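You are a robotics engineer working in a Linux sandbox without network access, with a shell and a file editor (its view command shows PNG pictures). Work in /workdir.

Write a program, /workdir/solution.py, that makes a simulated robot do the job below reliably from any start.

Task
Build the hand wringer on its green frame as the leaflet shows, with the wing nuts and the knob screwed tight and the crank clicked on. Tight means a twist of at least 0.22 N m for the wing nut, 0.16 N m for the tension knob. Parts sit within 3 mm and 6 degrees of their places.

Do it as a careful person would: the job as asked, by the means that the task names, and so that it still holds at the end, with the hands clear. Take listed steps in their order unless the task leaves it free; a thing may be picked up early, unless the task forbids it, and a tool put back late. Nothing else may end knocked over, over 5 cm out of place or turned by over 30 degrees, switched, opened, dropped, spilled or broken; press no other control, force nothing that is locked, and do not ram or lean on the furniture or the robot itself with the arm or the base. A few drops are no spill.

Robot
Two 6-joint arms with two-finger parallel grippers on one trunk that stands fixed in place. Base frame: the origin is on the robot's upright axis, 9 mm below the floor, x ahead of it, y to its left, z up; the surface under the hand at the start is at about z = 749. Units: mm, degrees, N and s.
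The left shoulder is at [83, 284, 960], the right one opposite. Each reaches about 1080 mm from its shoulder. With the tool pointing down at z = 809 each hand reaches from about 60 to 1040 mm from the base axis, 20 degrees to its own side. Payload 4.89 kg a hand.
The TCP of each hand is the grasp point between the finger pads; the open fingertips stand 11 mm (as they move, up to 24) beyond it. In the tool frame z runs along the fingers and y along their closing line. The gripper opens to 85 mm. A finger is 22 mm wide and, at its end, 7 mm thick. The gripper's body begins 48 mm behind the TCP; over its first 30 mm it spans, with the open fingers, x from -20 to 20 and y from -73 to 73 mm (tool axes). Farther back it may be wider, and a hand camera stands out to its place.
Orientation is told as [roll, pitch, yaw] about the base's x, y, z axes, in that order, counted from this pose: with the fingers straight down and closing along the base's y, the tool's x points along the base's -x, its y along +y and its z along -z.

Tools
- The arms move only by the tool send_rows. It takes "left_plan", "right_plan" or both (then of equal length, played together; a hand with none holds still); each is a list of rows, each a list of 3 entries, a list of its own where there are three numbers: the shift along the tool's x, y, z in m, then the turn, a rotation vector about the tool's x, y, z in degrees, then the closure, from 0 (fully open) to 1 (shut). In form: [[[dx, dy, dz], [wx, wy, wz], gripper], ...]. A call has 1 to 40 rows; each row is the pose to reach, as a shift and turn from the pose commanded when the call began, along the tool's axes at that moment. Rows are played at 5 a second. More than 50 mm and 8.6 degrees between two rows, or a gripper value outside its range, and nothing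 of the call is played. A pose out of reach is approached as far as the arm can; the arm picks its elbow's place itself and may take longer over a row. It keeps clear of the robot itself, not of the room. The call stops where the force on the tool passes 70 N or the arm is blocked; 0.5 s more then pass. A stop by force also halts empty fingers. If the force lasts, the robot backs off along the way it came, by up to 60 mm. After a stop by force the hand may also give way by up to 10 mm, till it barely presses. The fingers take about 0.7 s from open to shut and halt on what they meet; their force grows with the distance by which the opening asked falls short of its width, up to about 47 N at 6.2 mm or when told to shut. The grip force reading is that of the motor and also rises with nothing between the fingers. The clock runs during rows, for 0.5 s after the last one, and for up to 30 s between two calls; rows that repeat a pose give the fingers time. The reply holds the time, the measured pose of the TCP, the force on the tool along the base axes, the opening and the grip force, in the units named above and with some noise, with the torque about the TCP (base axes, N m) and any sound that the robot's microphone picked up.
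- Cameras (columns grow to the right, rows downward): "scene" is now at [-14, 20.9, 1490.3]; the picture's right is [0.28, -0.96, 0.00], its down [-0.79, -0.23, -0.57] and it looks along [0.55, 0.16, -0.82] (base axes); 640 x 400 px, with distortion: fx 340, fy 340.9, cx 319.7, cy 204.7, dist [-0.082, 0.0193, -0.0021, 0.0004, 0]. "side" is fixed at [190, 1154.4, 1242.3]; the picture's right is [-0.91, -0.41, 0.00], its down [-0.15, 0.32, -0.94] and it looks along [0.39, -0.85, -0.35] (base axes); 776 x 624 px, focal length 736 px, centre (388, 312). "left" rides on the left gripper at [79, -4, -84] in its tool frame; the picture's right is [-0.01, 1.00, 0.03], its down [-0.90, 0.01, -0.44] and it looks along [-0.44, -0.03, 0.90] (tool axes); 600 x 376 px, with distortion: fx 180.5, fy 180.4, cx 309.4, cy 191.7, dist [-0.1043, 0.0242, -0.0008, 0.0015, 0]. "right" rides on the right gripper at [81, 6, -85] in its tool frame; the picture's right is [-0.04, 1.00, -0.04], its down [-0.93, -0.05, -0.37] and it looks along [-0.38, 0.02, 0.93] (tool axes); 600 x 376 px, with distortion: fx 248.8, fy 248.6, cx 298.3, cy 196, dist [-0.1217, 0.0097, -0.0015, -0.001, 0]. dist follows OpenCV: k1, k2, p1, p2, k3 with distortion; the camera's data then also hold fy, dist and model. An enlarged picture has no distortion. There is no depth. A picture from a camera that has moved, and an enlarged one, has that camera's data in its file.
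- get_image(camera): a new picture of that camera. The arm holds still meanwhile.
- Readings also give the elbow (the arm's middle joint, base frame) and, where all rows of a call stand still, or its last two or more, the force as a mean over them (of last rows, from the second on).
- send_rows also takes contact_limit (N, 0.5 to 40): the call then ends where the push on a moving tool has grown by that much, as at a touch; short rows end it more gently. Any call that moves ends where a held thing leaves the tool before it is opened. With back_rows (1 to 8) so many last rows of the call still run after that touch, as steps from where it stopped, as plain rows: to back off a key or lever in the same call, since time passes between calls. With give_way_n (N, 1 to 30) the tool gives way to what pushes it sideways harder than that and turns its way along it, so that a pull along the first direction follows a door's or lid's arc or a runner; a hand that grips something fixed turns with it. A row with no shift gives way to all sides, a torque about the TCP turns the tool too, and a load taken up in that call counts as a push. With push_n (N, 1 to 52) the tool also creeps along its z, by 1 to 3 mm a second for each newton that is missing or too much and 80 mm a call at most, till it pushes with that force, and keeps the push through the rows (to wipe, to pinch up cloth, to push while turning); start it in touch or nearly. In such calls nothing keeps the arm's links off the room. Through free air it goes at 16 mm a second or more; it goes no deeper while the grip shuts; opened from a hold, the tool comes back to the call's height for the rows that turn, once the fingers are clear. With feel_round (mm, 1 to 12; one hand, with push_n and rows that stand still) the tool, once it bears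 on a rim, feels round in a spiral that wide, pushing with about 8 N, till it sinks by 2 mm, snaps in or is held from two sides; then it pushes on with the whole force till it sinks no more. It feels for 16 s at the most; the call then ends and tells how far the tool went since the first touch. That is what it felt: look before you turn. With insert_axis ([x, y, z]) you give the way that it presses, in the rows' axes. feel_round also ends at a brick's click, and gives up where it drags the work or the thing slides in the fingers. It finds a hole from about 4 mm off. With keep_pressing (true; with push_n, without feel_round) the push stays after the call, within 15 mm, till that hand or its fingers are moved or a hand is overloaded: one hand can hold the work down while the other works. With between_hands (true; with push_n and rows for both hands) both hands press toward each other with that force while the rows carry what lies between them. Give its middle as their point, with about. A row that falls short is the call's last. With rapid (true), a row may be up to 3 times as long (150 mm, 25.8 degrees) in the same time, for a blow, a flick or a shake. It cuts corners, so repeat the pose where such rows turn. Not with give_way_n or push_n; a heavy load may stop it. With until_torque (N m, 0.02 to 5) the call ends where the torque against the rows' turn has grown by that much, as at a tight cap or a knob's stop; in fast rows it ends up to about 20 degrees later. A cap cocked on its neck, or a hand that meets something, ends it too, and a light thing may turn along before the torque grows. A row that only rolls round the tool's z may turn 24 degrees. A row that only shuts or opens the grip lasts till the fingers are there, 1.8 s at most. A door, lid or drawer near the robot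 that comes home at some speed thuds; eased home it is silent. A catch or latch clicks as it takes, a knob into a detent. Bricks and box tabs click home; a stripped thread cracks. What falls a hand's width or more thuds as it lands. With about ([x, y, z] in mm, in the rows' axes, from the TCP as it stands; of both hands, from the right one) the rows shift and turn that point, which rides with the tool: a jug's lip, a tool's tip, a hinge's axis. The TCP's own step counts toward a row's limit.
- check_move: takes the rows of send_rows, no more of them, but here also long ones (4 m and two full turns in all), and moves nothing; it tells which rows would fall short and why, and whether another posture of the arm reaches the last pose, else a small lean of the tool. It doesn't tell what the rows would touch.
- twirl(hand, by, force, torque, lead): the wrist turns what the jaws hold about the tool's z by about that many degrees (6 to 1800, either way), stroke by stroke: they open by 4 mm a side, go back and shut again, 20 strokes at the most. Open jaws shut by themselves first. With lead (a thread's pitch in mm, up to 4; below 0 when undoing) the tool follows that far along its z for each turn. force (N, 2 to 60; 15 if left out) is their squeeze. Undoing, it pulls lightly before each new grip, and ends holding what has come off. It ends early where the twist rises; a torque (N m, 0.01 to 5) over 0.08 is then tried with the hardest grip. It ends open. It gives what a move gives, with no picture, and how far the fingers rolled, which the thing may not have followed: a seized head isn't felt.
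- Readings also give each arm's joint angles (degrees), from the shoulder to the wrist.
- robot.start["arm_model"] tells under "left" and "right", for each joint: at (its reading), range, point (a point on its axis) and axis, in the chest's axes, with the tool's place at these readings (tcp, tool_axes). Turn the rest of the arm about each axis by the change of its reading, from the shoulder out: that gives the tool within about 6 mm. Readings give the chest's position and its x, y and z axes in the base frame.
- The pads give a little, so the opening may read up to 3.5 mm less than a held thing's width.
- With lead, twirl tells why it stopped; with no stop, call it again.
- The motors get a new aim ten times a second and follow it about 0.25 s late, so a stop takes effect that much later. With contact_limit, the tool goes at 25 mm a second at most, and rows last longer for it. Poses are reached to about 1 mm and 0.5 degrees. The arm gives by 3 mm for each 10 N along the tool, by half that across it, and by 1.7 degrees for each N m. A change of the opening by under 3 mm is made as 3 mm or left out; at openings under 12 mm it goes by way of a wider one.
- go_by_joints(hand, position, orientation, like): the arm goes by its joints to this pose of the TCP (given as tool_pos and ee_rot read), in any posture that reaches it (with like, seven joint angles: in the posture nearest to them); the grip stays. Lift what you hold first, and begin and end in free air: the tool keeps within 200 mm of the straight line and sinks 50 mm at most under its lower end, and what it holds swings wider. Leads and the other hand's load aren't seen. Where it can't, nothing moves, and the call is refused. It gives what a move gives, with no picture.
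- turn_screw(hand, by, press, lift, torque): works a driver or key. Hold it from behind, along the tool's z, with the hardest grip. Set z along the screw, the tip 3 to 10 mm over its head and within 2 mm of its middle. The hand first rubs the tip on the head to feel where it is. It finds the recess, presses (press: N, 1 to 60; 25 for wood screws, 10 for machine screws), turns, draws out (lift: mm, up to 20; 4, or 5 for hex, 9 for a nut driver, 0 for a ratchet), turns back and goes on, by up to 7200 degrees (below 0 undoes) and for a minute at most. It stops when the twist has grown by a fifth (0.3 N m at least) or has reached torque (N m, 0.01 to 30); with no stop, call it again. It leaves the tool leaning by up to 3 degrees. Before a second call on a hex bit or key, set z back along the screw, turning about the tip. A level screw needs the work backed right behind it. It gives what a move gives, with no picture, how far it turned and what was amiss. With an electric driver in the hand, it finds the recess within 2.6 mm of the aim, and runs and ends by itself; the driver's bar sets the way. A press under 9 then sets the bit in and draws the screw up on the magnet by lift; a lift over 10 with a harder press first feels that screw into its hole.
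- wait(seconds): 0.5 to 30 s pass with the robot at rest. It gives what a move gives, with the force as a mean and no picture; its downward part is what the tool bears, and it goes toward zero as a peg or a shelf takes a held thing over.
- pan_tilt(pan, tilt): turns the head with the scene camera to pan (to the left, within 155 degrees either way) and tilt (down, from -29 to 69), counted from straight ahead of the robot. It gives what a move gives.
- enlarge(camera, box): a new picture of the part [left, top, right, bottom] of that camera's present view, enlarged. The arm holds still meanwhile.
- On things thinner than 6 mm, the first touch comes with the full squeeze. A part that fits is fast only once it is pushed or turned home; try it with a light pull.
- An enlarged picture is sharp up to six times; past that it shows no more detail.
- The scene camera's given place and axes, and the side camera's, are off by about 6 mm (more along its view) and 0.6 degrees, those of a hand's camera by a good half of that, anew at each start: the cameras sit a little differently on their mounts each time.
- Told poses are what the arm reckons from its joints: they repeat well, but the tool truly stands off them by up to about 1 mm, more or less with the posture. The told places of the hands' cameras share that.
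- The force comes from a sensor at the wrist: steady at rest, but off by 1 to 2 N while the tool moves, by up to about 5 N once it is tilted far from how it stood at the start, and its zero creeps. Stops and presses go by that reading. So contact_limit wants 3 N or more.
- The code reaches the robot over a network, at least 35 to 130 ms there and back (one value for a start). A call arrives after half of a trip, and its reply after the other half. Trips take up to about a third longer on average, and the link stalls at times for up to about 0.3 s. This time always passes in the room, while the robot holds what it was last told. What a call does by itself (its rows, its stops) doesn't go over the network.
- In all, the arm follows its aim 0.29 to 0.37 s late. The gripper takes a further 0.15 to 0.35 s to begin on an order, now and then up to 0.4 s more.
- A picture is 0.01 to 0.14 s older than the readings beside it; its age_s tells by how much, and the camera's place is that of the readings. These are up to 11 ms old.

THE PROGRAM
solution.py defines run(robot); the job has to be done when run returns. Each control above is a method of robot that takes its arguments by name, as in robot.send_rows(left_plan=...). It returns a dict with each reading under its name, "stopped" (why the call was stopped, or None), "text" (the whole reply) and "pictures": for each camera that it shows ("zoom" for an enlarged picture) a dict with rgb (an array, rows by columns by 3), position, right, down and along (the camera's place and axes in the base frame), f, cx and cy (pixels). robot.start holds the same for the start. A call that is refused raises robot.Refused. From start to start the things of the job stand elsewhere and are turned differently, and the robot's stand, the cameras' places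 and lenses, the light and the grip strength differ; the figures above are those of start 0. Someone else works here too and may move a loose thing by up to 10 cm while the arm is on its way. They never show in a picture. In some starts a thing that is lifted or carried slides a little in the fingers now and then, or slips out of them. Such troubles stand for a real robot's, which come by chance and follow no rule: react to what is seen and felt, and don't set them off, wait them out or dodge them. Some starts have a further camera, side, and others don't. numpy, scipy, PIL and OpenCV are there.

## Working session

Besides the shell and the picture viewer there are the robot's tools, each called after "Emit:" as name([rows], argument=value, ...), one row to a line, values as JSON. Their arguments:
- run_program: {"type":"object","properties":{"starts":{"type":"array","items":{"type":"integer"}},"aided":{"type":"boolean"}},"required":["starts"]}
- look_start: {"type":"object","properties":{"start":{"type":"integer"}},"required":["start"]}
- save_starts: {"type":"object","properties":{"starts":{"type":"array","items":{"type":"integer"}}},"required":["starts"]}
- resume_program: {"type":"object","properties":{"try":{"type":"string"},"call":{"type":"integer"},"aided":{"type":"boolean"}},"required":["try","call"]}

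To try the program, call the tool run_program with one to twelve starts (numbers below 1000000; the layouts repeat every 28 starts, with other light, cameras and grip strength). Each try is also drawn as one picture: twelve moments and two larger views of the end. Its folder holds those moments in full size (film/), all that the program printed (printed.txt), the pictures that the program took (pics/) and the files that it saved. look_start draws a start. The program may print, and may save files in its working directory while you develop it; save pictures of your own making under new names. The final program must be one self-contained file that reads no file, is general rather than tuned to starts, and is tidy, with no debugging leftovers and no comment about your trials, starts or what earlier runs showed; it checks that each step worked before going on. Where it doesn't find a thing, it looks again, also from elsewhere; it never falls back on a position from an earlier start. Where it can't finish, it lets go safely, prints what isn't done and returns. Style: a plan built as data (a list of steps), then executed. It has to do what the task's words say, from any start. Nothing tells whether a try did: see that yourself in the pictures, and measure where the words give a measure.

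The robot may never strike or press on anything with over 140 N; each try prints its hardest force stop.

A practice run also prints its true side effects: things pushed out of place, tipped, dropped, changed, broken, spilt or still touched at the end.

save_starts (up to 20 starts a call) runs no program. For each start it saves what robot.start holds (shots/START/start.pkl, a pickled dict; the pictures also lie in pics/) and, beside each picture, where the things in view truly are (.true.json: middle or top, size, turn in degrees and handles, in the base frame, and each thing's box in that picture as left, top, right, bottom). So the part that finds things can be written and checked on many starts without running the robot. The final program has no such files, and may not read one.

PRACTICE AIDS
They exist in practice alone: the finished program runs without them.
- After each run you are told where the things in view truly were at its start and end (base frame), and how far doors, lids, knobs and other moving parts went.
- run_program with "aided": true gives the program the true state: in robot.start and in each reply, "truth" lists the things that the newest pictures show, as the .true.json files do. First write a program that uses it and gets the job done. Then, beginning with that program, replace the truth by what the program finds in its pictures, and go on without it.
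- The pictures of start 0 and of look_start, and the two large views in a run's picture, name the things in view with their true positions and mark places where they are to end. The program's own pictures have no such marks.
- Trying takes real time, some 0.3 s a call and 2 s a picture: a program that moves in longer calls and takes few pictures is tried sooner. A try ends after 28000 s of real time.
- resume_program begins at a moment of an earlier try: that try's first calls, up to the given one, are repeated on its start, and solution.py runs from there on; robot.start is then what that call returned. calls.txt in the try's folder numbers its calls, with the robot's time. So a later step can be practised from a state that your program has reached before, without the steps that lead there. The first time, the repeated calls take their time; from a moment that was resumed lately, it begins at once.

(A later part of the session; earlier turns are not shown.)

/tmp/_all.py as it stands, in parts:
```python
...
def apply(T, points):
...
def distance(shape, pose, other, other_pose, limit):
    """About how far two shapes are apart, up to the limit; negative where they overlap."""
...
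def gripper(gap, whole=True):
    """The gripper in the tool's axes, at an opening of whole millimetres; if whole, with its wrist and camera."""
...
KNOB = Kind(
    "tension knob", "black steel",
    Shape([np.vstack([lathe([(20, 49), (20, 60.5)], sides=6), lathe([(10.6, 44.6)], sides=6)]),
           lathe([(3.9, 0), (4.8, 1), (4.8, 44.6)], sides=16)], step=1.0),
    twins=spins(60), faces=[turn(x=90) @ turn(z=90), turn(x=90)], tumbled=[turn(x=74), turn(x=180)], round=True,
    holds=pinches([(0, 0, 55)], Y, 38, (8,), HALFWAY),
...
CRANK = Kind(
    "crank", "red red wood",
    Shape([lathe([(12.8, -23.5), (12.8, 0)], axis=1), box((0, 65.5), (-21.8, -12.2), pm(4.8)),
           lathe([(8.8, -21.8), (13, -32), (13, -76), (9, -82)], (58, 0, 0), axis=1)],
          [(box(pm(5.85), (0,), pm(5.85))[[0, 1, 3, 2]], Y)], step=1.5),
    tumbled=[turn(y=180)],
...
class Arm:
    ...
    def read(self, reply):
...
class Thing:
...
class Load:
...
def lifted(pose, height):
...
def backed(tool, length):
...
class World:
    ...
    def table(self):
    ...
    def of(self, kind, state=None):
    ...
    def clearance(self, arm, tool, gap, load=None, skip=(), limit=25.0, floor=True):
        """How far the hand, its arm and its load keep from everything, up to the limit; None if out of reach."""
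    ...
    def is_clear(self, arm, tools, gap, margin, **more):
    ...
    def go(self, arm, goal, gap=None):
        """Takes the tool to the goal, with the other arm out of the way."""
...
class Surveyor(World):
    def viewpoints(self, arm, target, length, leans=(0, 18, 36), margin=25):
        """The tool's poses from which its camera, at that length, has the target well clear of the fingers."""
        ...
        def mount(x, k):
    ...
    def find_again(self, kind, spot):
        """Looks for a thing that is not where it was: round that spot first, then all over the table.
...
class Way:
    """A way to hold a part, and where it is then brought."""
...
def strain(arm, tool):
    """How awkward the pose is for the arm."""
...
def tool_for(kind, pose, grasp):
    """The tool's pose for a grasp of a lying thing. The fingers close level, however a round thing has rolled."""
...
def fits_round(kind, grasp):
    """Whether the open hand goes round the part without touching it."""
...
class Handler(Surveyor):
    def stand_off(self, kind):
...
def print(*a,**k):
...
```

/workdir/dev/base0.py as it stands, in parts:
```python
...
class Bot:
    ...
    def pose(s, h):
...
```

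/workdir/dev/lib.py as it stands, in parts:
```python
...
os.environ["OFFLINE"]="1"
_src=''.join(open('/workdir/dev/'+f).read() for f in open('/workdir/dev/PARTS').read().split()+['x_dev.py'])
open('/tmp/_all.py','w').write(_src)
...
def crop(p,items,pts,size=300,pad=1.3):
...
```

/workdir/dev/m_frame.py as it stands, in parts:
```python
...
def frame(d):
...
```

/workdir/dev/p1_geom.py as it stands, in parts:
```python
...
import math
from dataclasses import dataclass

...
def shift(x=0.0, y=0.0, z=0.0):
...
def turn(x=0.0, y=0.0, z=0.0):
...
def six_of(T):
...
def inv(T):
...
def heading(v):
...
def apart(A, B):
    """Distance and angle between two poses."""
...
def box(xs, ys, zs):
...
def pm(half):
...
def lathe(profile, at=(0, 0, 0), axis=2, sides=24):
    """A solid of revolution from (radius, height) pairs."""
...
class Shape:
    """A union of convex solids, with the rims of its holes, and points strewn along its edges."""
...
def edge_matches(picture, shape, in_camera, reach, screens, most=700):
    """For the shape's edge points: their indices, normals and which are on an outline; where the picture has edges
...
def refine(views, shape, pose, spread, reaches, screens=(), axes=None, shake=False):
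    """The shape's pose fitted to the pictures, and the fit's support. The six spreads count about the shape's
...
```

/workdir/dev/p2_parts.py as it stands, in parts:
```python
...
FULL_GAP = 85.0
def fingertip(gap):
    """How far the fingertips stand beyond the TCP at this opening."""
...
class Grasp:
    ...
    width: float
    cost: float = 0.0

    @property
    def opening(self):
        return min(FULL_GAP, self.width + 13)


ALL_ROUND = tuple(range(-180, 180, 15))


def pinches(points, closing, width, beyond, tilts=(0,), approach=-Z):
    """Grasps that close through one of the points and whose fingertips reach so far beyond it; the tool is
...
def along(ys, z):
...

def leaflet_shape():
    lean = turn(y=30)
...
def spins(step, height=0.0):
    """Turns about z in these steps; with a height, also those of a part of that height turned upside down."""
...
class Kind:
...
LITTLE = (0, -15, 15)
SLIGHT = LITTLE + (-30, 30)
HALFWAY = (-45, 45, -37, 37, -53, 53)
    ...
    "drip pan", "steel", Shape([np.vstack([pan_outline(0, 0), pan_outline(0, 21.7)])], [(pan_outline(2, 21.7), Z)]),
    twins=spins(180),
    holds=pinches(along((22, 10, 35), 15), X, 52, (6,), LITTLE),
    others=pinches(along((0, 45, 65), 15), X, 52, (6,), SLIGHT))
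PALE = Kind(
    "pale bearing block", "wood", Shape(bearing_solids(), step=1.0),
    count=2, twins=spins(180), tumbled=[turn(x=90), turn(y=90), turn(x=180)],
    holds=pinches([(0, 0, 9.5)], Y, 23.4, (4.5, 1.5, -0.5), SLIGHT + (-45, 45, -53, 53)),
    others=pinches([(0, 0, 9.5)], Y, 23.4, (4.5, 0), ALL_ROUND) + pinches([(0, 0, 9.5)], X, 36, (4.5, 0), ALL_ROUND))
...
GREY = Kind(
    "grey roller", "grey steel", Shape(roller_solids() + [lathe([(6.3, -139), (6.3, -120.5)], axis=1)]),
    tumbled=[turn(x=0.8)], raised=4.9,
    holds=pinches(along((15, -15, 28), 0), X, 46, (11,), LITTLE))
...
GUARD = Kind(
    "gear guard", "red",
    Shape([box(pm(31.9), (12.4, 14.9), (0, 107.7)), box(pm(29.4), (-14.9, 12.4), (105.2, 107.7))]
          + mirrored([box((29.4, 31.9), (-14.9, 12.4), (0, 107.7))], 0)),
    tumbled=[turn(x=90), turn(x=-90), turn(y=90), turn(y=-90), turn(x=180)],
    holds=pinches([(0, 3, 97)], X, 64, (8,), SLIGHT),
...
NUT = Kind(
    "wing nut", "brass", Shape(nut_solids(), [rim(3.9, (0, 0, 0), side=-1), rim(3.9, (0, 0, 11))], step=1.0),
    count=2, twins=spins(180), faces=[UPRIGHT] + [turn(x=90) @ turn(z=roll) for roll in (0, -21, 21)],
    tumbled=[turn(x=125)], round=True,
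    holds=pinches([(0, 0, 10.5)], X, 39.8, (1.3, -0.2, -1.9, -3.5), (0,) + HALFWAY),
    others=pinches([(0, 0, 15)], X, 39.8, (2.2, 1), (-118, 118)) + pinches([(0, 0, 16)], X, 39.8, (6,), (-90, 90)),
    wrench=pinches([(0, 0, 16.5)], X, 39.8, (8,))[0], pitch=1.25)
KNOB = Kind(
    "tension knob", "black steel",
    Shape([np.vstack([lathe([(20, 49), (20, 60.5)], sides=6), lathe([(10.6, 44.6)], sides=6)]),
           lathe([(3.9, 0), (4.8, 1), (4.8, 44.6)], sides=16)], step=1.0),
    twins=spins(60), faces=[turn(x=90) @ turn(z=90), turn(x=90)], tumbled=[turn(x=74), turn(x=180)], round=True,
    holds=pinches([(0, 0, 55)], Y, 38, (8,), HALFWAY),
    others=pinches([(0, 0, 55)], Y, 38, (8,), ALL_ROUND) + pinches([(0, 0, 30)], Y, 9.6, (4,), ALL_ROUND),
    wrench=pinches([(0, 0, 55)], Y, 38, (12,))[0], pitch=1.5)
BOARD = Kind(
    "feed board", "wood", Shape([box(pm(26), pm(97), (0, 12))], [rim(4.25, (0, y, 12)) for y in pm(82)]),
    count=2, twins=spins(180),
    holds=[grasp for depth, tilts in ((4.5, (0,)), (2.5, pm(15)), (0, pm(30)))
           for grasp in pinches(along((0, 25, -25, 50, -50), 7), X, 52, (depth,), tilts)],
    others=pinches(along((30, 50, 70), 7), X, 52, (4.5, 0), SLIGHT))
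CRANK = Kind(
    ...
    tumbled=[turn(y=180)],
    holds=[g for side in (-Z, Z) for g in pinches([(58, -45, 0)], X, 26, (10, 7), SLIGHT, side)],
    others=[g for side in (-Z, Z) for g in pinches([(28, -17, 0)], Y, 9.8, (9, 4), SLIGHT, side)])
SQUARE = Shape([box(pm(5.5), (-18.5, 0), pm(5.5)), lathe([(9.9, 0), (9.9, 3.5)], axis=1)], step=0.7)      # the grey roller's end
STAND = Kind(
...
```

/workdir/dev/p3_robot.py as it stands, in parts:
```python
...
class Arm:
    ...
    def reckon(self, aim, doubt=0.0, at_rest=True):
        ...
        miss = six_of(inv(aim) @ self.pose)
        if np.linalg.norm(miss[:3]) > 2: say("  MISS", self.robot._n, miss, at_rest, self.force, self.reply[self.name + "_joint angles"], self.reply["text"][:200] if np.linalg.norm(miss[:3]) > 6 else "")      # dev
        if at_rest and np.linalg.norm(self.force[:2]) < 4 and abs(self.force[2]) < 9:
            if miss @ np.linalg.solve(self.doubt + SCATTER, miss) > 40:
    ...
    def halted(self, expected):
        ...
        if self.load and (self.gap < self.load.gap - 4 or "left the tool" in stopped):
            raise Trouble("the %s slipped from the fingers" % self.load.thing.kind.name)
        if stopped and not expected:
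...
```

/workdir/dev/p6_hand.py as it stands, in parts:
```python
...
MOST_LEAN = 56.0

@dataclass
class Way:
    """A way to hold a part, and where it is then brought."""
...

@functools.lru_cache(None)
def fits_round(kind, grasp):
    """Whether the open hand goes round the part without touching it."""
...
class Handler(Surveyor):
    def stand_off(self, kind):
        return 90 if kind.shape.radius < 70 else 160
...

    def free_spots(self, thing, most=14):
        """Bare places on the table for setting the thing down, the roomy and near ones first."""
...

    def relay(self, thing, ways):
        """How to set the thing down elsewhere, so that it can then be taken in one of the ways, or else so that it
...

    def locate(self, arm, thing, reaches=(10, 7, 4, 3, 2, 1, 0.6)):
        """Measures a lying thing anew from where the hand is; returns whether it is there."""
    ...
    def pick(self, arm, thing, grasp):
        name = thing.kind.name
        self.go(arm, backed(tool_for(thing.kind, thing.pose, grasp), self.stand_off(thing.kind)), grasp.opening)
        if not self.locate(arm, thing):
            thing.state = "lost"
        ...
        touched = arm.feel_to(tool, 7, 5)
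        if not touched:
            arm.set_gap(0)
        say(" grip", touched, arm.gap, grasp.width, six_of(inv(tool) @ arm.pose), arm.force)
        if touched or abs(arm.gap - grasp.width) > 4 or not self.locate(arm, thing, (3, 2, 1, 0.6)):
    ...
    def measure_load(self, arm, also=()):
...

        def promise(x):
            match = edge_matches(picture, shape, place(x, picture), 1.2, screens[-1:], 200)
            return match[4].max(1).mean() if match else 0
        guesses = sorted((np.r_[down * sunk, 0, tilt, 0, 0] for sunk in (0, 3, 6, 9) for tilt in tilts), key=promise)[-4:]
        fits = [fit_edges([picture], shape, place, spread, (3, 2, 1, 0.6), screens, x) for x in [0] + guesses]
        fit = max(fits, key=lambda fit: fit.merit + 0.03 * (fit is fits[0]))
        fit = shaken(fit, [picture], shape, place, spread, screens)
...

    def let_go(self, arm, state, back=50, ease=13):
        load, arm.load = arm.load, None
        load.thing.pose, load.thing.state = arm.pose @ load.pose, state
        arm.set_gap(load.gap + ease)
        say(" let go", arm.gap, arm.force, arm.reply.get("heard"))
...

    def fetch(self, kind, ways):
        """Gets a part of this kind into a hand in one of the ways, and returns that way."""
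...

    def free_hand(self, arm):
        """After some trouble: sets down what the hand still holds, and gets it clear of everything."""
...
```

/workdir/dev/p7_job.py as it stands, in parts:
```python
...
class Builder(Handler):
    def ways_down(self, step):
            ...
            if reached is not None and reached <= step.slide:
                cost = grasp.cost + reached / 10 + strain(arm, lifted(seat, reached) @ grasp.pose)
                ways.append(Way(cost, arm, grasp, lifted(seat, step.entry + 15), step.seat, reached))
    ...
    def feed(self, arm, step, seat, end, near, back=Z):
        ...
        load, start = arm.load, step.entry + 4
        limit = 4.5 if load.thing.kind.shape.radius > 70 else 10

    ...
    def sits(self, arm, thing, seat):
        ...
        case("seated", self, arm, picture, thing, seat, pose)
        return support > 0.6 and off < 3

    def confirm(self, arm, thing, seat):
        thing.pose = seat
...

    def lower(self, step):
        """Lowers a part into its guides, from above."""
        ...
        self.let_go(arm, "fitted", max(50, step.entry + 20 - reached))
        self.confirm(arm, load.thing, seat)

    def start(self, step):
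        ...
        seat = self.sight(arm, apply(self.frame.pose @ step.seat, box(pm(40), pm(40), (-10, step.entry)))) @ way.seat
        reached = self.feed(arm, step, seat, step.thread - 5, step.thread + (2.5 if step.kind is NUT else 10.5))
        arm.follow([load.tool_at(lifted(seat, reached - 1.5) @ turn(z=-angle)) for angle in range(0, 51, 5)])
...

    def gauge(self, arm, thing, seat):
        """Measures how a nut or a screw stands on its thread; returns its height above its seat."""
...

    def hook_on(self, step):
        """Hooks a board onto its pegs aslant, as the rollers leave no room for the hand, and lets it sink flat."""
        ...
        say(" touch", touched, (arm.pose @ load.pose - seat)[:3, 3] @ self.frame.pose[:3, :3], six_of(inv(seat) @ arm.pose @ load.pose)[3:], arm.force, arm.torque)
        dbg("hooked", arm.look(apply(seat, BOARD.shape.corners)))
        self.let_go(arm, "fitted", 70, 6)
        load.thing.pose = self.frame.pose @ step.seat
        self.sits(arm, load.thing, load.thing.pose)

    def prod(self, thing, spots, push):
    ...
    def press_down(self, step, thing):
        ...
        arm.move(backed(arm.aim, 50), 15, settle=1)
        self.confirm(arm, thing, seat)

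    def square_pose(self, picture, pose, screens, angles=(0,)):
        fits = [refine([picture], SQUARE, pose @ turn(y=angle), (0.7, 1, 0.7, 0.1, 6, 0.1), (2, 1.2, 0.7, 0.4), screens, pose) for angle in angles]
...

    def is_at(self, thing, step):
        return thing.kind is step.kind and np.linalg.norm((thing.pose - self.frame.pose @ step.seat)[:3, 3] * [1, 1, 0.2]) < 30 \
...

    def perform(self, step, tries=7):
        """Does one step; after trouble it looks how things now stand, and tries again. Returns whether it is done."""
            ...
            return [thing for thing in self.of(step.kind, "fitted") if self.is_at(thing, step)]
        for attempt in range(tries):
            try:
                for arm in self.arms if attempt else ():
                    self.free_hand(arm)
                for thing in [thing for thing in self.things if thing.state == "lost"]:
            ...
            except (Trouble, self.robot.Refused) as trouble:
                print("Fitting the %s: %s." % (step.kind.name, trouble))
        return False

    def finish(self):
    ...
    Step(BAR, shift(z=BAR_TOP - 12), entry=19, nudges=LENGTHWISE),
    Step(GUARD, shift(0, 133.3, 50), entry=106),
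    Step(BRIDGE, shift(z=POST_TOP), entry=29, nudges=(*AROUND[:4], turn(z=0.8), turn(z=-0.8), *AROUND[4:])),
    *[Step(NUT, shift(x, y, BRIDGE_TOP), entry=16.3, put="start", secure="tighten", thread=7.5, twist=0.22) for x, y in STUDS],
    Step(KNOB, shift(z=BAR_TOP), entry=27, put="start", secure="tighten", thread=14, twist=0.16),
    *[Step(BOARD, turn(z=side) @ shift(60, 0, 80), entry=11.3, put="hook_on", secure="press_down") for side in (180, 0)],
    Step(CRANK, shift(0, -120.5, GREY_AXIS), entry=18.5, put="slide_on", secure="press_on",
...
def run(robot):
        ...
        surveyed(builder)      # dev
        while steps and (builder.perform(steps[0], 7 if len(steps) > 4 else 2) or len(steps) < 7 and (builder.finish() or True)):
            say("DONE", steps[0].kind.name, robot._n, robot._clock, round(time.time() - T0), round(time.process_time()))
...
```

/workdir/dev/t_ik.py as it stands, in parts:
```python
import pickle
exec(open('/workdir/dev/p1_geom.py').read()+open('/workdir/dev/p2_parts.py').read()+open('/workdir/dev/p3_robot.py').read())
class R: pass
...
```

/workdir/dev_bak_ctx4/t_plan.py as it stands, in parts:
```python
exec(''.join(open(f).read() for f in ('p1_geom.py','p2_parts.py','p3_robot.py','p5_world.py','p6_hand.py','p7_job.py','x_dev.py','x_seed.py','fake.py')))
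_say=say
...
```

View /tmp/m.png

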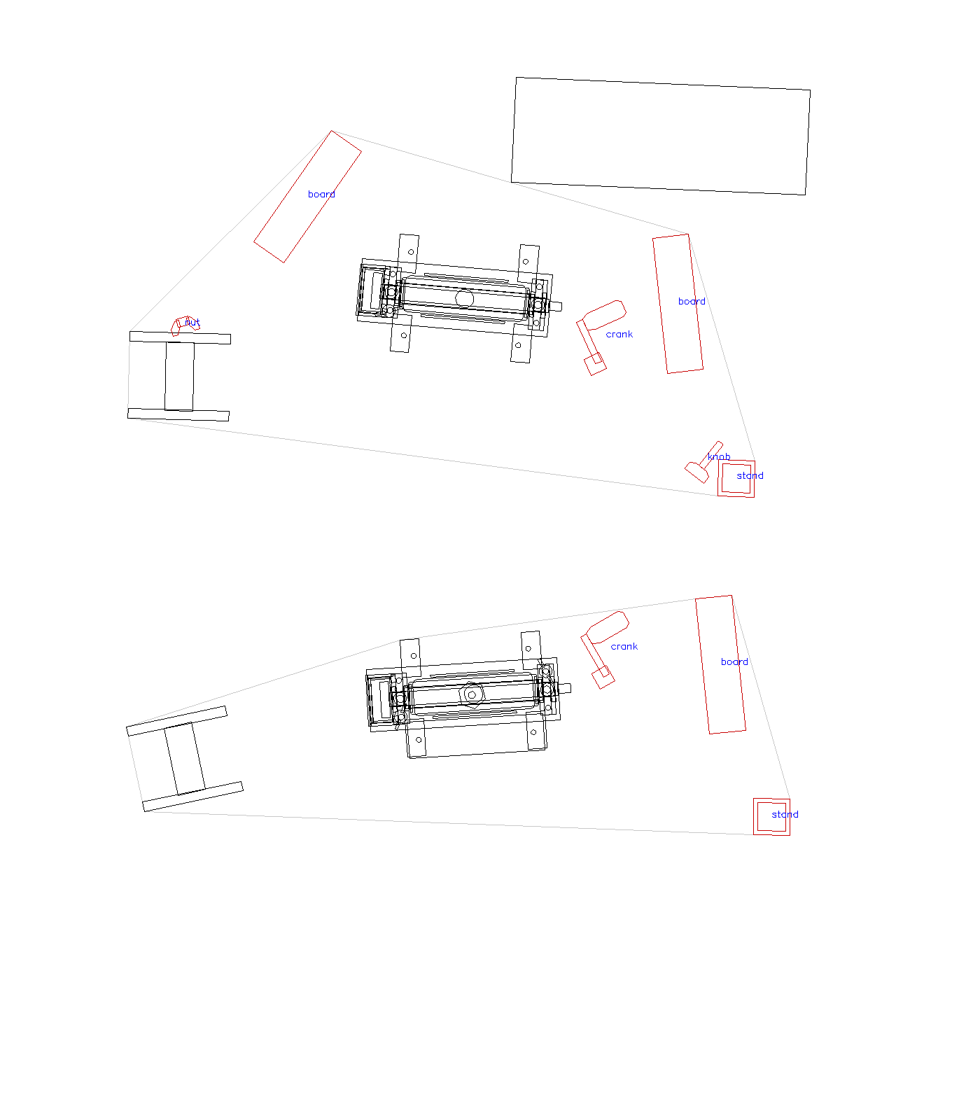

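```bash
cd /workdir/dev; cat > why.py <<'E'
def why(w,t,choices):
    import collections; C=collections.Counter()
    for a in choices:
      for tw in t.kind.twins:
        arm,g=a.arm,a.grasp; T=tool_for(t.kind,t.pose@tw,g)
        if strain(arm,T)==math.inf: continue
        r=None
        if apply(T, gripper(round(g.width)).corners)[:, 2].min() < w.table + 1.25: r='floor'
        elif not fits_round(t.kind,g): r='fits'
        else:
            for k in (0,15,30,45,70,w.stand_off(t.kind)):
                U=backed(T,k); c=w.clearance(arm,U,g.opening,skip=[t],floor=False)
                if c is None: r='reach%d'%k; break
                if c<2.5:
                    h=[(o.kind.name) for o in w.things if o is not t and distance(gripper(round(g.opening)),U,o.kind.shape,o.pose,3)<2.5]
                    r='%s@%d %.0f'%(h[0] if h else 'links',k,c); break
        C[(arm.name,g.width,round(math.degrees(math.acos(min(1,-T[2,2])))),r)]+=1
    for k,v in C.items(): print(k,v)
E
cat > t_x.py <<'E'
exec(open('/workdir/dev/t_plan.py').read().split("if __name__")[0]); exec(open('why.py').read())
for f,kind in (('030_start33/state_5',KNOB),('030_start37/state_2',CRANK)):
    w=world(f'../runs/{f}.pkl'); t=w.of(kind)[0]
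    why(w,t,[Way(0,arm,g) for arm in w.arms for g in (*kind.holds,*kind.others)])
E
python3 t_x.py
```

```text
('left', 38, 45, 'wooden stand@0 -2') 6
('left', 38, 30, 'wooden stand@0 0') 12
('left', 38, 15, 'wooden stand@0 1') 12
('left', 38, 0, 'wooden stand@0 2') 12
('left', 38, 15, 'wooden stand@0 2') 12
('left', 9.6, 45, 'wooden stand@0 -3') 6
('left', 9.6, 30, 'wooden stand@0 -3') 6
('left', 9.6, 15, 'wooden stand@0 -2') 12
('left', 9.6, 0, 'wooden stand@0 -2') 12
('left', 9.6, 15, 'wooden stand@0 -1') 12
('left', 9.6, 30, 'fits') 12
('right', 38, 45, 'wooden stand@0 -2') 12
('right', 38, 30, 'wooden stand@0 0') 12
('right', 38, 15, 'wooden stand@0 1') 12
('right', 38, 0, 'wooden stand@0 2') 12
('right', 38, 15, 'wooden stand@0 2') 12
('right', 9.6, 45, 'wooden stand@0 -3') 12
('right', 9.6, 30, 'wooden stand@0 -3') 12
('right', 9.6, 15, 'wooden stand@0 -2') 12
('right', 9.6, 0, 'wooden stand@0 -2') 12
('right', 9.6, 15, 'wooden stand@0 -1') 12
('right', 9.6, 30, 'fits') 12
('left', 26, 15, 'floor') 2
('left', 26, 30, 'floor') 2
('left', 26, 15, 'frame@0 -58') 2
('left', 26, 30, 'frame@0 -61') 2
('left', 9.8, 15, 'grey roller@0 -41') 2
('left', 9.8, 30, 'floor') 2
('left', 9.8, 15, 'grey roller@0 -42') 2
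('left', 9.8, 30, 'fits') 2
('right', 26, 0, 'frame@0 -13') 2
('right', 26, 0, 'reach70') 2
('right', 26, 15, 'floor') 2
('right', 26, 30, 'floor') 2
('right', 26, 15, 'frame@0 -27') 2
('right', 26, 30, 'frame@0 -61') 2
('right', 9.8, 0, 'grey roller@0 -4') 2
('right', 9.8, 15, 'grey roller@0 -6') 2
('right', 9.8, 30, 'floor') 2
('right', 9.8, 0, 'grey roller@0 -2') 2
('right', 9.8, 15, 'grey roller@0 -5') 2
('right', 9.8, 30, 'fits') 2
```

```bash
cd /workdir; sed -n '57,92p' runs/030_start32/calls.txt | grep -v send_rows | tr '\n' ';'; ls runs/030_start32/pics/*.png | tail -10 | head -4; python3 dev/mont.py /tmp/m.png 2 1 $(ls runs/030_start32/pics/*.png | tail -8 | sed -n '1p;2p;5p;6p')
```

```text
62 169.0 s enlarge;64 172.9 s enlarge;67 183.8 s enlarge;69 186.5 s enlarge;72 195.9 s enlarge;74 199.2 s enlarge;76 202.8 s enlarge;78 205.5 s enlarge;runs/030_start32/pics/068_zoom.png
runs/030_start32/pics/072_zoom.png
runs/030_start32/pics/080_zoom.png
runs/030_start32/pics/082_zoom.png
```

View /tmp/m.png

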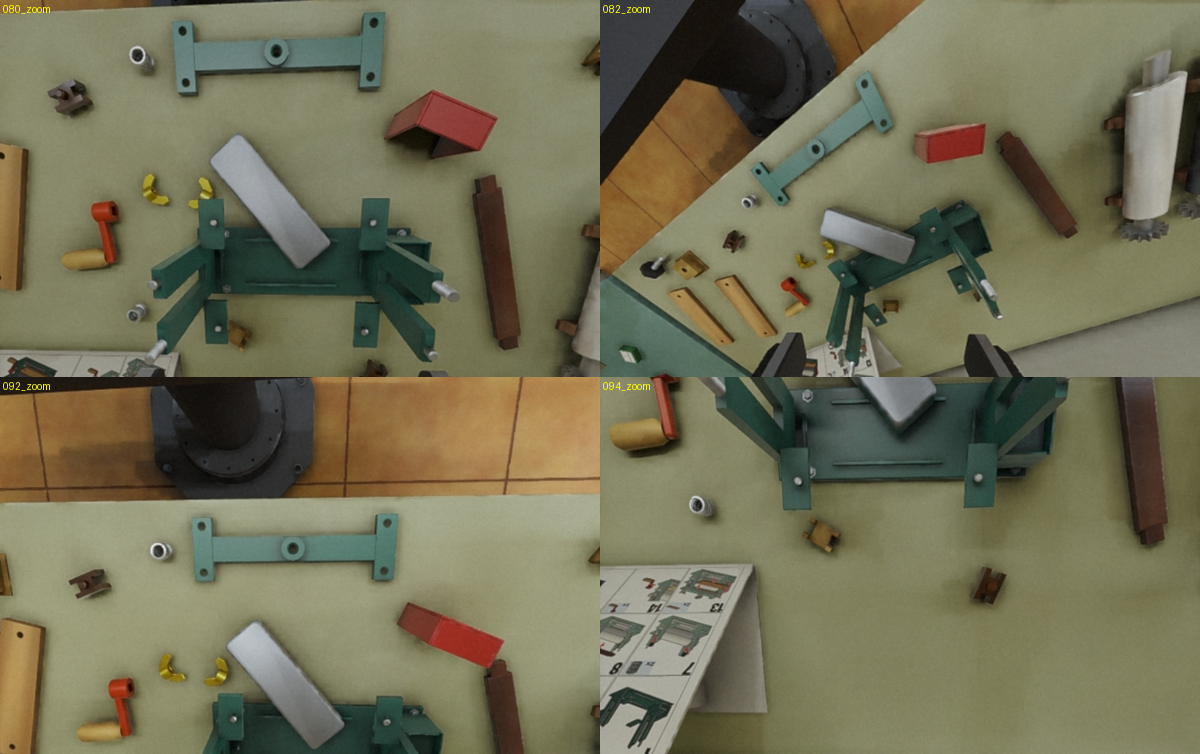

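```bash
cd /workdir; python3 -c "
from PIL import Image
import glob
R='runs/030_start32/pics/'
a=Image.open(R+'068_zoom.png').convert('RGB'); b=Image.open(R+'094_zoom.png').convert('RGB').rotate(180).crop((220,0,370,94)).resize((600,376),Image.BICUBIC)
W=Image.new('RGB',(1200,376)); W.paste(a,(0,0)); W.paste(b,(600,0)); W.save('/tmp/m.png')"; grep -o '"name": "drip pan[^}]*' runs/030_start32/pics/094_zoom*.json | head -3; python3 -c "
import json;print([t for t in json.load(open('/workdir/shots/4/pics/000_scene.true.json')) if 'pan' in str(t)][:1])" 2>&1 | cut -c1-400
```

```text
[]
```

View /tmp/m.png

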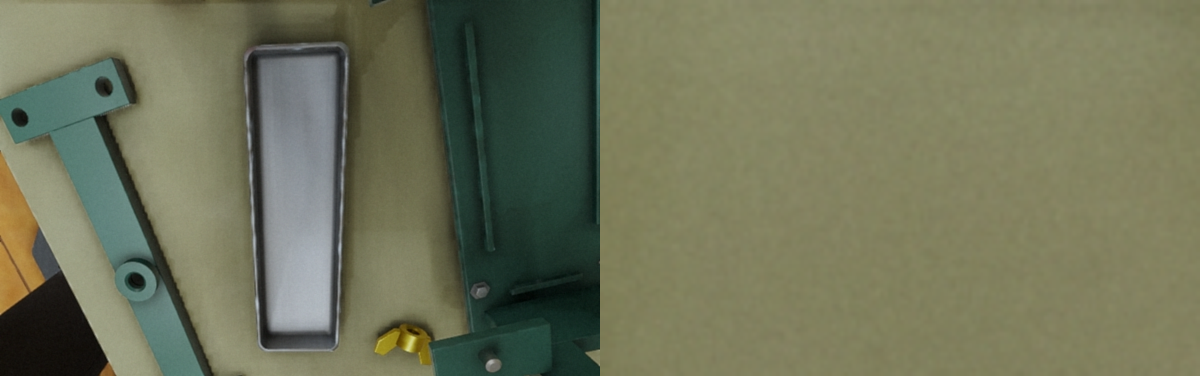

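```bash
cd /workdir/dev; cat > /tmp/e.py <<'E'
from sub import *
# ---- parts
sub('p1_geom.py',"from dataclasses import dataclass","from dataclasses import dataclass, replace")
sub('p2_parts.py',"""    cost: float = 0.0

    @property
    def opening(self):
        return min(FULL_GAP, self.width + 13)
""","""    cost: float = 0.0
    slack: float = 13.0   # how much wider the fingers open

    @property
    def opening(self):
        return min(FULL_GAP, self.width + self.slack)

    @functools.cached_property
    def narrow(self):
        return replace(self, slack=7.0)
""")
sub('p2_parts.py',"def leaflet_shape():",'''def knob_solids():
    head = lathe([(10.2, 44.6), (19.1, 48.4), (19.1, 59), (17.6, 60.5)], sides=36)
    lobes = 1 + 0.04 * np.cos(6 * np.arctan2(head[:, 1:2], head[:, :1])) * [1, 1, 0]
    return [head * lobes, lathe([(4, 0), (4.9, 1), (4.9, 44.6)], sides=16)]


def leaflet_shape():''')
cut('p2_parts.py',"KNOB = Kind(","BOARD = Kind(",'''KNOB = Kind(
    "tension knob", "black steel", Shape(knob_solids(), step=1.0),
    twins=spins(60), faces=[turn(x=90) @ turn(z=90), turn(x=90)], tumbled=[turn(x=72), turn(x=180)], round=True,
    holds=pinches([(0, 0, 55)], Y, 38.9, (8,), HALFWAY),
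    others=pinches([(0, 0, 55)], Y, 38.9, (8, -4), ALL_ROUND) + pinches([(0, 0, 30), (0, 0, 15)], Y, 9.8, (4,), ALL_ROUND)
    + pinches([(0, 12, 53.5)], Z, 14, (4,), SLIGHT, -Y),
    wrench=pinches([(0, 0, 55)], Y, 38.9, (12,))[0], pitch=1.5)
''')
sub('p2_parts.py',"""    twins=spins(180),
    holds=pinches(along((22, 10, 35), 15), X, 52, (6,), LITTLE),
    others=pinches(along((0, 45, 65), 15), X, 52, (6,), SLIGHT))""","""    twins=spins(180), tumbled=[turn(x=180), turn(x=90), turn(y=90)],
    holds=pinches(along((22, 10, 35), 15), X, 52, (6,), LITTLE),
    others=pinches(along((0, 45), 15), X, 52, (6,), SLIGHT) + pinches(along((66,), 11), X, 52, (6, 1.5), ALL_ROUND)
    + pinches([(12, 70, 11)], Z, 21.7, (4,), (0, *pm(45)), -X))""")
sub('p2_parts.py',"""    twins=spins(180),
    holds=pinches(along((0, 20, 40), 7), X, 30, (4.5, 2), LITTLE),
    others=pinches(along((60, 80), 7), X, 30, (4.5, 0), SLIGHT))""","""    twins=spins(180, 12), tumbled=[turn(y=90), turn(y=40)],
    holds=pinches(along((0, 20, 40), 7), X, 30, (4.5, 2), LITTLE),
    others=pinches(along((60, 80), 7), X, 30, (4.5, 0), SLIGHT) + pinches([(-8, y, 6) for y in (0, 60)], Z, 12, (4,), (0,), X))""")
sub('p2_parts.py',"""    twins=spins(180),
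    holds=pinches(along((0, 20, 40), 7), X, 28, (4.5, 2), LITTLE),
    others=pinches(along((60, 75), 7), X, 28, (4.5, 0), SLIGHT))""","""    twins=spins(180), tumbled=[turn(x=175.6), turn(x=90), turn(y=90), turn(y=40)],
    holds=pinches(along((0, 20, 40), 7), X, 28, (4.5, 2), LITTLE),
    others=pinches(along((60, 75), 7), X, 28, (4.5, 0), SLIGHT) + pinches(along((101,), 6), X, 72, (4, -4.5), ALL_ROUND)
    + pinches([(-6, y, 6) for y in pm(30)], Z, 12, (8,), (0,), X))""")
sub('p2_parts.py',"""    count=2, twins=spins(180),
    holds=[grasp""","""    count=2, twins=spins(180), tumbled=[turn(y=90), turn(y=40)],
    holds=[grasp""")
sub('p2_parts.py',"others=pinches(along((30, 50, 70), 7), X, 52, (4.5, 0), SLIGHT))","others=pinches(along((75,), 7), X, 52, (4.5, 0), SLIGHT) + pinches([(-16, y, 6) for y in (0, *pm(60))], Z, 12, (8,), (0,), X))")
cut('p2_parts.py',"    holds=[g for side in (-Z, Z) for g in pinches([(58, -45, 0)]","SQUARE =",'''    holds=[g for side in (-Z, Z) for g in pinches([(58, -45, 0), (58, -62, 0)], X, 26, (10, 7, 5), SLIGHT, side)],
    others=[g for side in (-Z, Z) for g in pinches([(28, -17, 0)], Y, 9.8, (9, 4), SLIGHT, side)
            + pinches([(0, -12, 0)], Y, 23.5, (8, 4), SLIGHT, side)])
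''')
sub('p2_parts.py',"""SQUARE = Shape([box(pm(5.5), (-18.5, 0), pm(5.5)), lathe([(9.9, 0), (9.9, 3.5)], axis=1)], step=0.7)      # the grey roller's end""",
"""SQUARE = Shape([np.vstack([box(pm(5.5), (-17.3, 0), pm(5.5)), box(pm(4), (-18.8,), pm(4))]),      # the grey roller's end
                lathe([(9.9, 0), (9.9, 3.5)], axis=1)], step=0.7)""")

# ---- logging of slips
sub('p3_robot.py',"""            raise Trouble("the %s slipped""","""            say("  SLIP", self.robot._n, stopped[:60], self.gap, self.load.gap, self.pose[:3, 3], self.pose[:3, 3] - self.load.thing.centre)      # dev
            raise Trouble("the %s slipped""")
cut('p3_robot.py',"        if np.linalg.norm(miss[:3]) > 2: say(","        if at_rest and",'''        if np.linalg.norm(miss[:3]) > 12: say("  MISS", self.robot._n, miss, at_rest, self.force, self.reply[self.name + "_joint angles"])      # dev
''')

# ---- hand
cut('p6_hand.py',"    def stand_off(self, kind):","    def free_spots(",'''    def hover(self, arm, thing, tool, gap, margin):
        """The pose behind this one from which the hand looks at the thing and comes at it; None if there is no room."""
        lengths = (0, 15, 30, 45, 60, 75, 90) + (125, 160) * bool(thing.kind.shape.radius > 70)
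        free = list(itertools.takewhile(lambda T: self.is_clear(arm, [T], gap, margin, skip=[thing], floor=False),
                                        (backed(tool, length) for length in lengths)))
        return free[-1] if len(free) > 4 else None

    def can_take(self, arm, thing, pose, grasp, margin=2.5):
        """Whether the hand has room to take the thing, or to set it down, at this pose with this grasp."""
        tool, load = tool_for(thing.kind, pose, grasp), Load(thing, grasp, inv(grasp.pose))
        return (apply(tool, gripper(round(grasp.width)).corners)[:, 2].min() > self.table + margin - 1.25
                and fits_round(thing.kind, grasp) and self.hover(arm, thing, tool, grasp.opening, margin) is not None
                and self.is_clear(arm, [lifted(tool, h) for h in (20, 45)], grasp.width, margin - 1.5, load=load))

    def takes(self, thing, pose, ways):
        """Those ways in which the thing can be taken, the best first, each with the twin pose that it applies to."""
        rated = [(way.cost + strain(way.arm, tool_for(thing.kind, pose @ twin, way.grasp)), way, pose @ twin)
                 for way, twin in itertools.product(ways, thing.kind.twins)]
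        rated = [(cost + more, way, twin, grasp) for cost, way, twin in rated for more, grasp in ((0, way.grasp), (4, way.grasp.narrow))]
        for cost, way, twin, grasp in sorted(rated, key=lambda r: r[0]):
            if cost + way.cost < math.inf and self.can_take(way.arm, thing, twin, grasp):
                if way.goal is None or self.can_carry(way.arm, thing, way.goal, grasp, lifted(tool_for(thing.kind, twin, grasp), 45)):
                    yield replace(way, grasp=grasp), twin, cost
                else:
                    way.cost = math.inf

''')
sub('p6_hand.py',"@functools.lru_cache(None)\ndef fits_round",'''def on_a_wing(thing):
    """Whether the thing is a nut that has rolled onto one wing, whose tip then offers but a slight hold."""
    return thing.kind is NUT and abs(thing.pose[2, 0]) > 0.12


@functools.lru_cache(None)
def fits_round''')
cut('p6_hand.py',"    def relay(self, thing, ways):","    def locate(",'''    def relay(self, thing, suits):
        """How to set the thing down elsewhere, in a pose that suits, or else so that it lies free and nearer to upright:
        a way to take it now, the twin pose that this applies to and the new pose. None if there is no way."""
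        kind = thing.kind
        choices = [Way(g.cost * 0.3, arm, g) for arm in self.arms for g in (*kind.holds, *kind.others)]
        halfway = [face for face in kind.faces[1:2] + kind.tumbled if 0.5 > thing.pose[2, 2] < face[2, 2] + 0.1]
        for face in kind.faces[:1] + sorted(halfway, key=lambda face: -round(face[2, 2], 2)):
            fit = [way for way in choices if -(face @ way.grasp.pose)[2, 2] > math.cos(math.radians(MOST_LEAN))
                   and apply(face @ way.grasp.pose, gripper(round(way.grasp.width)).corners)[:, 2].min() > 1.25]
            firsts = list(itertools.islice(self.takes(thing, thing.pose, fit), 40))
            for rest in self.rests(thing, face) if firsts else ():
                if face is not kind.faces[0] or suits(rest):
                    for way, twin, _ in firsts:
                        if self.can_put(way.arm, thing, rest, way.grasp, lifted(tool_for(kind, twin, way.grasp), 45)):
                            return way, twin, rest
        return None

''')
sub('p6_hand.py',"""        self.go(arm, backed(tool_for(thing.kind, thing.pose, grasp), self.stand_off(thing.kind)), grasp.opening)
""","""        self.go(arm, self.hover(arm, thing, tool_for(thing.kind, thing.pose, grasp), grasp.opening, 2.5), grasp.opening)
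""")
sub('p6_hand.py',"""        if not touched:
            arm.set_gap(0)
""","""        if not touched and on_a_wing(thing):
            arm.feel_to(lifted(tool, -7), 4, 1)
            arm.move(backed(arm.aim, fingertip(grasp.width) - fingertip(grasp.opening) + 0.5))
        if not touched:
            arm.set_gap(0)
""")
sub('p6_hand.py',"    def let_go(self, arm, state, back=50, ease=13):","    def let_go(self, arm, state, back=50, ease=None):")
sub('p6_hand.py',"arm.set_gap(load.gap + ease)","arm.set_gap(load.gap + (ease or load.grasp.slack))")
cut('p6_hand.py',"    def fetch(self, kind, ways):","    def free_hand(",'''    def rearrange(self, things, ways):
        """Moves one of the things so that it can be taken in one of the ways, or else moves a part out of its way."""
        aims = [(thing, lambda rest, thing=thing: next(self.takes(thing, rest, ways), None)) for thing in things]
        neighbours = [(distance(other.kind.shape, other.pose, thing.kind.shape, thing.pose, 60), thing, other) for thing in things
                      for other in self.things if other.state == "loose" and other is not thing and other.kind.others]
        aims += [(other, lambda rest, thing=thing: apart(rest, thing.pose)[0] > 200)
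                 for gap, thing, other in sorted(neighbours, key=lambda n: n[0]) if gap < 60]
        for thing, suits in aims:
            move = self.relay(thing, suits)
            if move:
                way, thing.pose, rest = move
                say("relay", thing.kind.name, way.arm.name, way.grasp.width, way.grasp.slack, way.grasp.cost, rest[:3, 3], rest[2, :3])
                self.pick(way.arm, thing, way.grasp)
                self.set_down(way.arm, rest)
                if not self.locate(way.arm, thing):
                    self.things.remove(thing)
                    self.find_again(thing.kind, thing.centre)
                return
        for thing in things:
            thing.state = "lost"
        raise Trouble("there is no room to take the " + things[0].kind.name)

    def fetch(self, kind, ways):
        """Gets a part of this kind into a hand in one of the ways, and returns that way."""
        if not ways:
            raise Trouble("no hand gets to the place of the " + kind.name)
        for _ in range(5):
            if not self.of(kind, "loose") and not self.find_again(kind, self.frame.centre):
                raise Trouble("no %s is in sight" % kind.name)
            direct = [(thing, *take) for thing in self.of(kind, "loose") if not on_a_wing(thing)
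                      for take in itertools.islice(self.takes(thing, thing.pose, ways), 1)]
            if direct:
                thing, way, thing.pose, _ = min(direct, key=lambda d: d[3])
                self.pick(way.arm, thing, way.grasp)
                return way
            self.rearrange(self.of(kind, "loose"), ways)
        raise Trouble("the %s does not come to lie as it should" % kind.name)

''')

# ---- job
sub('p7_job.py',"limit = 4.5 if load.thing.kind.shape.radius > 70 else 10","limit = 4.5 if load.thing.kind.shape.radius > 60 else 10")
sub('p7_job.py',"cost = grasp.cost + reached / 10 + strain","cost = grasp.cost + reached / 7 + strain")
sub('p7_job.py',"step.thread + (2.5 if step.kind is NUT else 10.5))","step.thread + 3)")
cut('p7_job.py',"    def gauge(self, arm, thing, seat):","    def hook_on(",'''    def stands(self, arm, thing, seat):
        """Whether the hand's camera shows the nut or screw on the thread over this seat; if so, its pose is measured."""
        shape = thing.kind.shape
        picture = arm.look(apply(seat, box(pm(20), pm(20), (shape.high[2] - 20, shape.high[2] + 8))))
        screens = self.screens(picture, arm, thing)
        guesses = sorted((lifted(seat, height) @ turn(z=angle) for height in range(0, 18, 3) for angle in range(0, 360 // len(thing.kind.twins), 10)),
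                         key=lambda pose: promise(picture, shape, inv(picture.pose) @ pose, screens[-1:]))
        pose, support = max((refine([picture], shape, guess, (0.5, 0.5, 3, 0.1, 0.1, 8), (3, 2, 1, 0.6), screens) for guess in guesses[-4:]),
                            key=lambda fit: fit[1])
        say(" seen", support, six_of(inv(seat) @ pose), truth(self, thing, pose))
        case("gauge", self, arm, picture, thing, thing.pose, pose)
        if support < 0.5 or np.linalg.norm((pose - seat)[:2, 3]) > 4:
            return False
        thing.pose = pose
        return True

    def tighten(self, step, thing):
        """Turns a nut or a screw down, stroke by stroke, till the wrist feels well over the twist that it needs."""
        kind, seat = step.kind, self.frame.pose @ step.seat
        grasp, period = kind.wrench, 360 / len(kind.twins)
        arm = min(self.arms, key=lambda arm: min(strain(arm, backed(seat @ spin @ grasp.pose, 50)) for spin in spins(30)))

        def first_grip():
            tools = [tool for tool in (thing.pose @ twin @ grasp.pose for twin in kind.twins) if strain(arm, tool) < math.inf]
            if not tools:
                raise Trouble("no hand gets over the " + kind.name)
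            return max(tools, key=lambda tool: arm.posture(tool)[1])

        def height():
            return thing.pose[2, 3] - seat[2, 3]
        thing.pose = lifted(seat, height()) @ turn(z=heading((inv(seat) @ thing.pose)[:3, 0]))
        self.go(arm, backed(first_grip(), 45), grasp.opening)
        self.confirm(arm, thing, step)
        self.go(arm, backed(first_grip(), 25))
        if arm.feel_to(first_grip(), 7, 5):
            raise Trouble("the fingers do not get round the " + kind.name)
        def st(n): say(n,six_of(inv(seat)@arm.pose@inv(grasp.pose))[:3],'F',arm.force,'T',arm.torque[2]-rest,'gap',arm.gap,arm.spin)      # dev
        for stroke in range(20):
            rest, angle = arm.torque[2], arm.spin + 135
            arm.set_gap(0)
            slow = height() - kind.pitch * angle / 360 < 1.5
            seated = arm.roll(angle, 6 if slow else 22.5, kind.pitch, until_torque=0.1)
            if seated or not stroke: st(" turn %d" % stroke)      # dev
            while seated and arm.torque[2] - rest < 1.55 * step.twist and arm.spin > -168:
                arm.roll(2)
                st(" more")      # dev
            tight = arm.torque[2] - rest >= 1.55 * step.twist
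            thing.pose = arm.aim @ inv(grasp.pose)
            arm.set_gap(grasp.opening)
            if tight:
                break
            arm.roll(-period * ((168 - arm.spin) // period))
            if stroke % 4 == 1:
                self.confirm(arm, thing, step)
                arm.settle_at(lifted(arm.aim, (thing.pose @ grasp.pose - arm.aim)[2, 3]))
        arm.move(backed(arm.aim, 50), 15, settle=1)
        self.confirm(arm, thing, step)
        if not tight or height() > 3.5:
            raise Trouble("the %s is not screwed down" % kind.name)

''')
cut('p7_job.py',"    def confirm(self, arm, thing, seat):","    def lower(",'''    def shows(self, arm, thing, step):
        return (self.stands if step.thread else self.sits)(arm, thing, self.frame.pose @ step.seat)

    def confirm(self, arm, thing, step):
        if not self.shows(arm, thing, step):
            thing.state = "lost"
            raise Trouble("the %s does not show in its place" % thing.kind.name)

''')
sub('p7_job.py',"        return support > 0.6 and off < 3\n","        if support < 0.6 or off > 3:\n            return False\n        thing.pose = seat\n        return True\n")
sub('p7_job.py',"        self.confirm(arm, load.thing, seat)\n","        self.confirm(arm, load.thing, step)\n")
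sub('p7_job.py',"        self.confirm(arm, thing, seat)\n","        self.confirm(arm, thing, step)\n")
sub('p7_job.py',"""        dbg("hooked", arm.look(apply(seat, BOARD.shape.corners)))
        self.let_go(arm, "fitted", 70, 6)
        load.thing.pose = self.frame.pose @ step.seat
        self.sits(arm, load.thing, load.thing.pose)
""","""        self.let_go(arm, "fitted", 70, 6)
        if not self.shows(arm, load.thing, step):
            self.press_down(step, load.thing)
""")
sub('p7_job.py',', put="hook_on", secure="press_down")',', put="hook_on")')
cut('p7_job.py',"    def square_pose(self","    def is_at(",'''    def find_square(self, seat):
        """The pose of the grey roller's square end."""
        views = [(arm, tool) for arm in self.arms for tool in self.viewpoints(arm, seat[:3, 3], 200, (20, 35, 50))]
        for arm, tool in sorted(views, key=lambda v: apply(inv(seat) @ v[1], v[0].mount[:3, 3])[1] + 10 * strain(*v))[:3]:
            self.go(arm, tool, FULL_GAP)
            picture = arm.look(apply(seat, SQUARE.corners))
            screens = self.screens(picture, arm, self.of(GREY)[0])
            pose, support = max((refine([picture], SQUARE, seat @ turn(y=angle), (0.7, 1, 0.7, 0.1, 6, 0.1), (2, 1.2, 0.7, 0.4), screens, seat)
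                                 for angle in range(-45, 45, 10)), key=lambda fit: fit[1])
            say(" square", support, six_of(inv(seat) @ pose))
            dbg("square", picture, [(SQUARE, pose)])
            if support > 0.5:
                return pose
        raise Trouble("the roller's square does not show")

    def slide_on(self, step):
        """Slides the crank onto the square, whichever way that is turned."""
        square = inv(self.frame.pose) @ self.find_square(self.frame.pose @ step.seat)
        seats = [square @ turn(y=angle) for angle in range(0, 360, 90)]
        way = self.fetch(step.kind, self.ways_along(step.kind, seats, lambda seat: [seat @ shift(y=-y) for y in (40, 20, 0)]))
        say("==", step.kind.name, way.arm.name, way.grasp.cost, six_of(way.seat))
        self.bring(way.arm, way.goal)
        self.measure_load(way.arm)
        self.feed(way.arm, step, self.frame.pose @ way.seat, 0, 8, -Y)
        self.let_go(way.arm, "fitted")

    def press_on(self, step, thing):
        """Pushes on the crank's hub till it clicks, or till it has borne more than any click takes."""
        seat = self.frame.pose @ step.seat
        push = seat[:3, 1] * [1, 1, 0]
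        arm, tool = self.prod(thing, apply(seat, [(0, -31, 0)]), push)
        arm.feel_to(tool, 5, 2)
        for _ in range(18):
            home = any(sound in str(arm.reply.get("heard")) for sound in ("snap", "click")) or -arm.force @ push > 52
            if home or (arm.pose - tool)[:3, 3] @ push > 10:
                break
            arm.move(shift(*push * 1.8) @ arm.aim, settle=2)
        short = (tool - arm.pose)[:3, 3] @ push
        say(" pushed", home, short, arm.force, arm.reply.get("heard"))
        arm.move(shift(*push * -30) @ tool, 5)
        arm.move(backed(arm.aim, 50), 15, settle=1)
        dbg("pressed", arm.look(apply(seat, box(pm(70), (-80, 0), pm(70)))))
        if not home or short > 0.5:
            thing.state = "lost"
            raise Trouble("the crank did not click on")

''')
cut('p7_job.py',"    def is_at(self, thing, step):","    def perform(",'''    def is_at(self, thing, step, within=30):
        off = (thing.pose - self.frame.pose @ step.seat)[:3, 3]
        return thing.kind is step.kind and np.linalg.norm(off * [1, 1, 0.2]) < within and off[2] > -25

    def account_for(self, thing, step):
        """Looks for a thing that is not where it should be: in the step's place if it was near there, then on the table."""
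        seat = self.frame.pose @ step.seat
        if self.is_at(thing, step, 80) and thing.kind is not CRANK:
            for arm in self.round_trip(replace(thing, pose=seat), 2, thing):
                if self.shows(arm, thing, step):
                    thing.state = "fitted"
                    return
        self.things.remove(thing)
        if not self.find_again(thing.kind, thing.centre) and self.is_at(thing, step):
            print("The %s went onto the frame, but no picture bears out that it sits right." % thing.kind.name)
            self.things.append(Thing(thing.kind, thing.pose if step.secure else seat, "fitted"))

''')
sub('p7_job.py',"Step(GUARD, shift(0, 133.3, 50), entry=106)","Step(GUARD, shift(0, 133.3, 50), entry=106, nudges=(shift(y=1.2), shift(y=-1.2), *LENGTHWISE))")
sub('p7_job.py',"thread=14, twist=0.16","thread=6, twist=0.16")
sub('p7_job.py',"builder.perform(steps[0], 7 if len(steps) > 4 else 2) or len(steps) < 7 and (builder.finish() or True)","builder.perform(steps[0]) or skipped(builder, steps[0])")
sub('p7_job.py',"def perform(self, step, tries=7):","def perform(self, step, tries=12):")
sub('p7_job.py',"""        for attempt in range(tries):
            try:
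                for arm in self.arms if attempt else ():
""","""        troubles = []
        while len(troubles) < tries and not (troubles[-4:] == troubles[-1:] * 4 and troubles and "slipped" not in troubles[-1]):
            try:
                for arm in self.arms if troubles else ():
""")
sub('p7_job.py',"""                print("Fitting the %s: %s." % (step.kind.name, trouble))
""","""                print("Fitting the %s: %s." % (step.kind.name, trouble))
                troubles.append(str(trouble))
""")
open('x_dev.py','a').write('''def skipped(w,step):
    print('SKIPPED',step.kind.name); w.finish(); return True
''')
sub('p6_hand.py',"""
        def promise(x):
            match = edge_matches(picture, shape, place(x, picture), 1.2, screens[-1:], 200)
            return match[4].max(1).mean() if match else 0
        guesses = sorted((np.r_[down * sunk, 0, tilt, 0, 0] for sunk in (0, 3, 6, 9) for tilt in tilts), key=promise)[-4:]
""","""        guesses = sorted((np.r_[down * sunk, 0, tilt, 0, 0] for sunk in (0, 3, 6, 9) for tilt in tilts),
                         key=lambda x: promise(picture, shape, place(x, picture), screens[-1:]))[-4:]
""")
sub('p1_geom.py',"@dataclass\nclass Fit:",'''def promise(picture, shape, in_camera, screens):
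    """A quick measure of how well the picture's edges agree with this pose."""
    match = edge_matches(picture, shape, in_camera, 1.2, screens, 200)
    return match[4].max(1).mean() if match else 0


@dataclass
class Fit:''')
E
PYTHONPATH=. python3 /tmp/e.py
```

```text
(no output)
```

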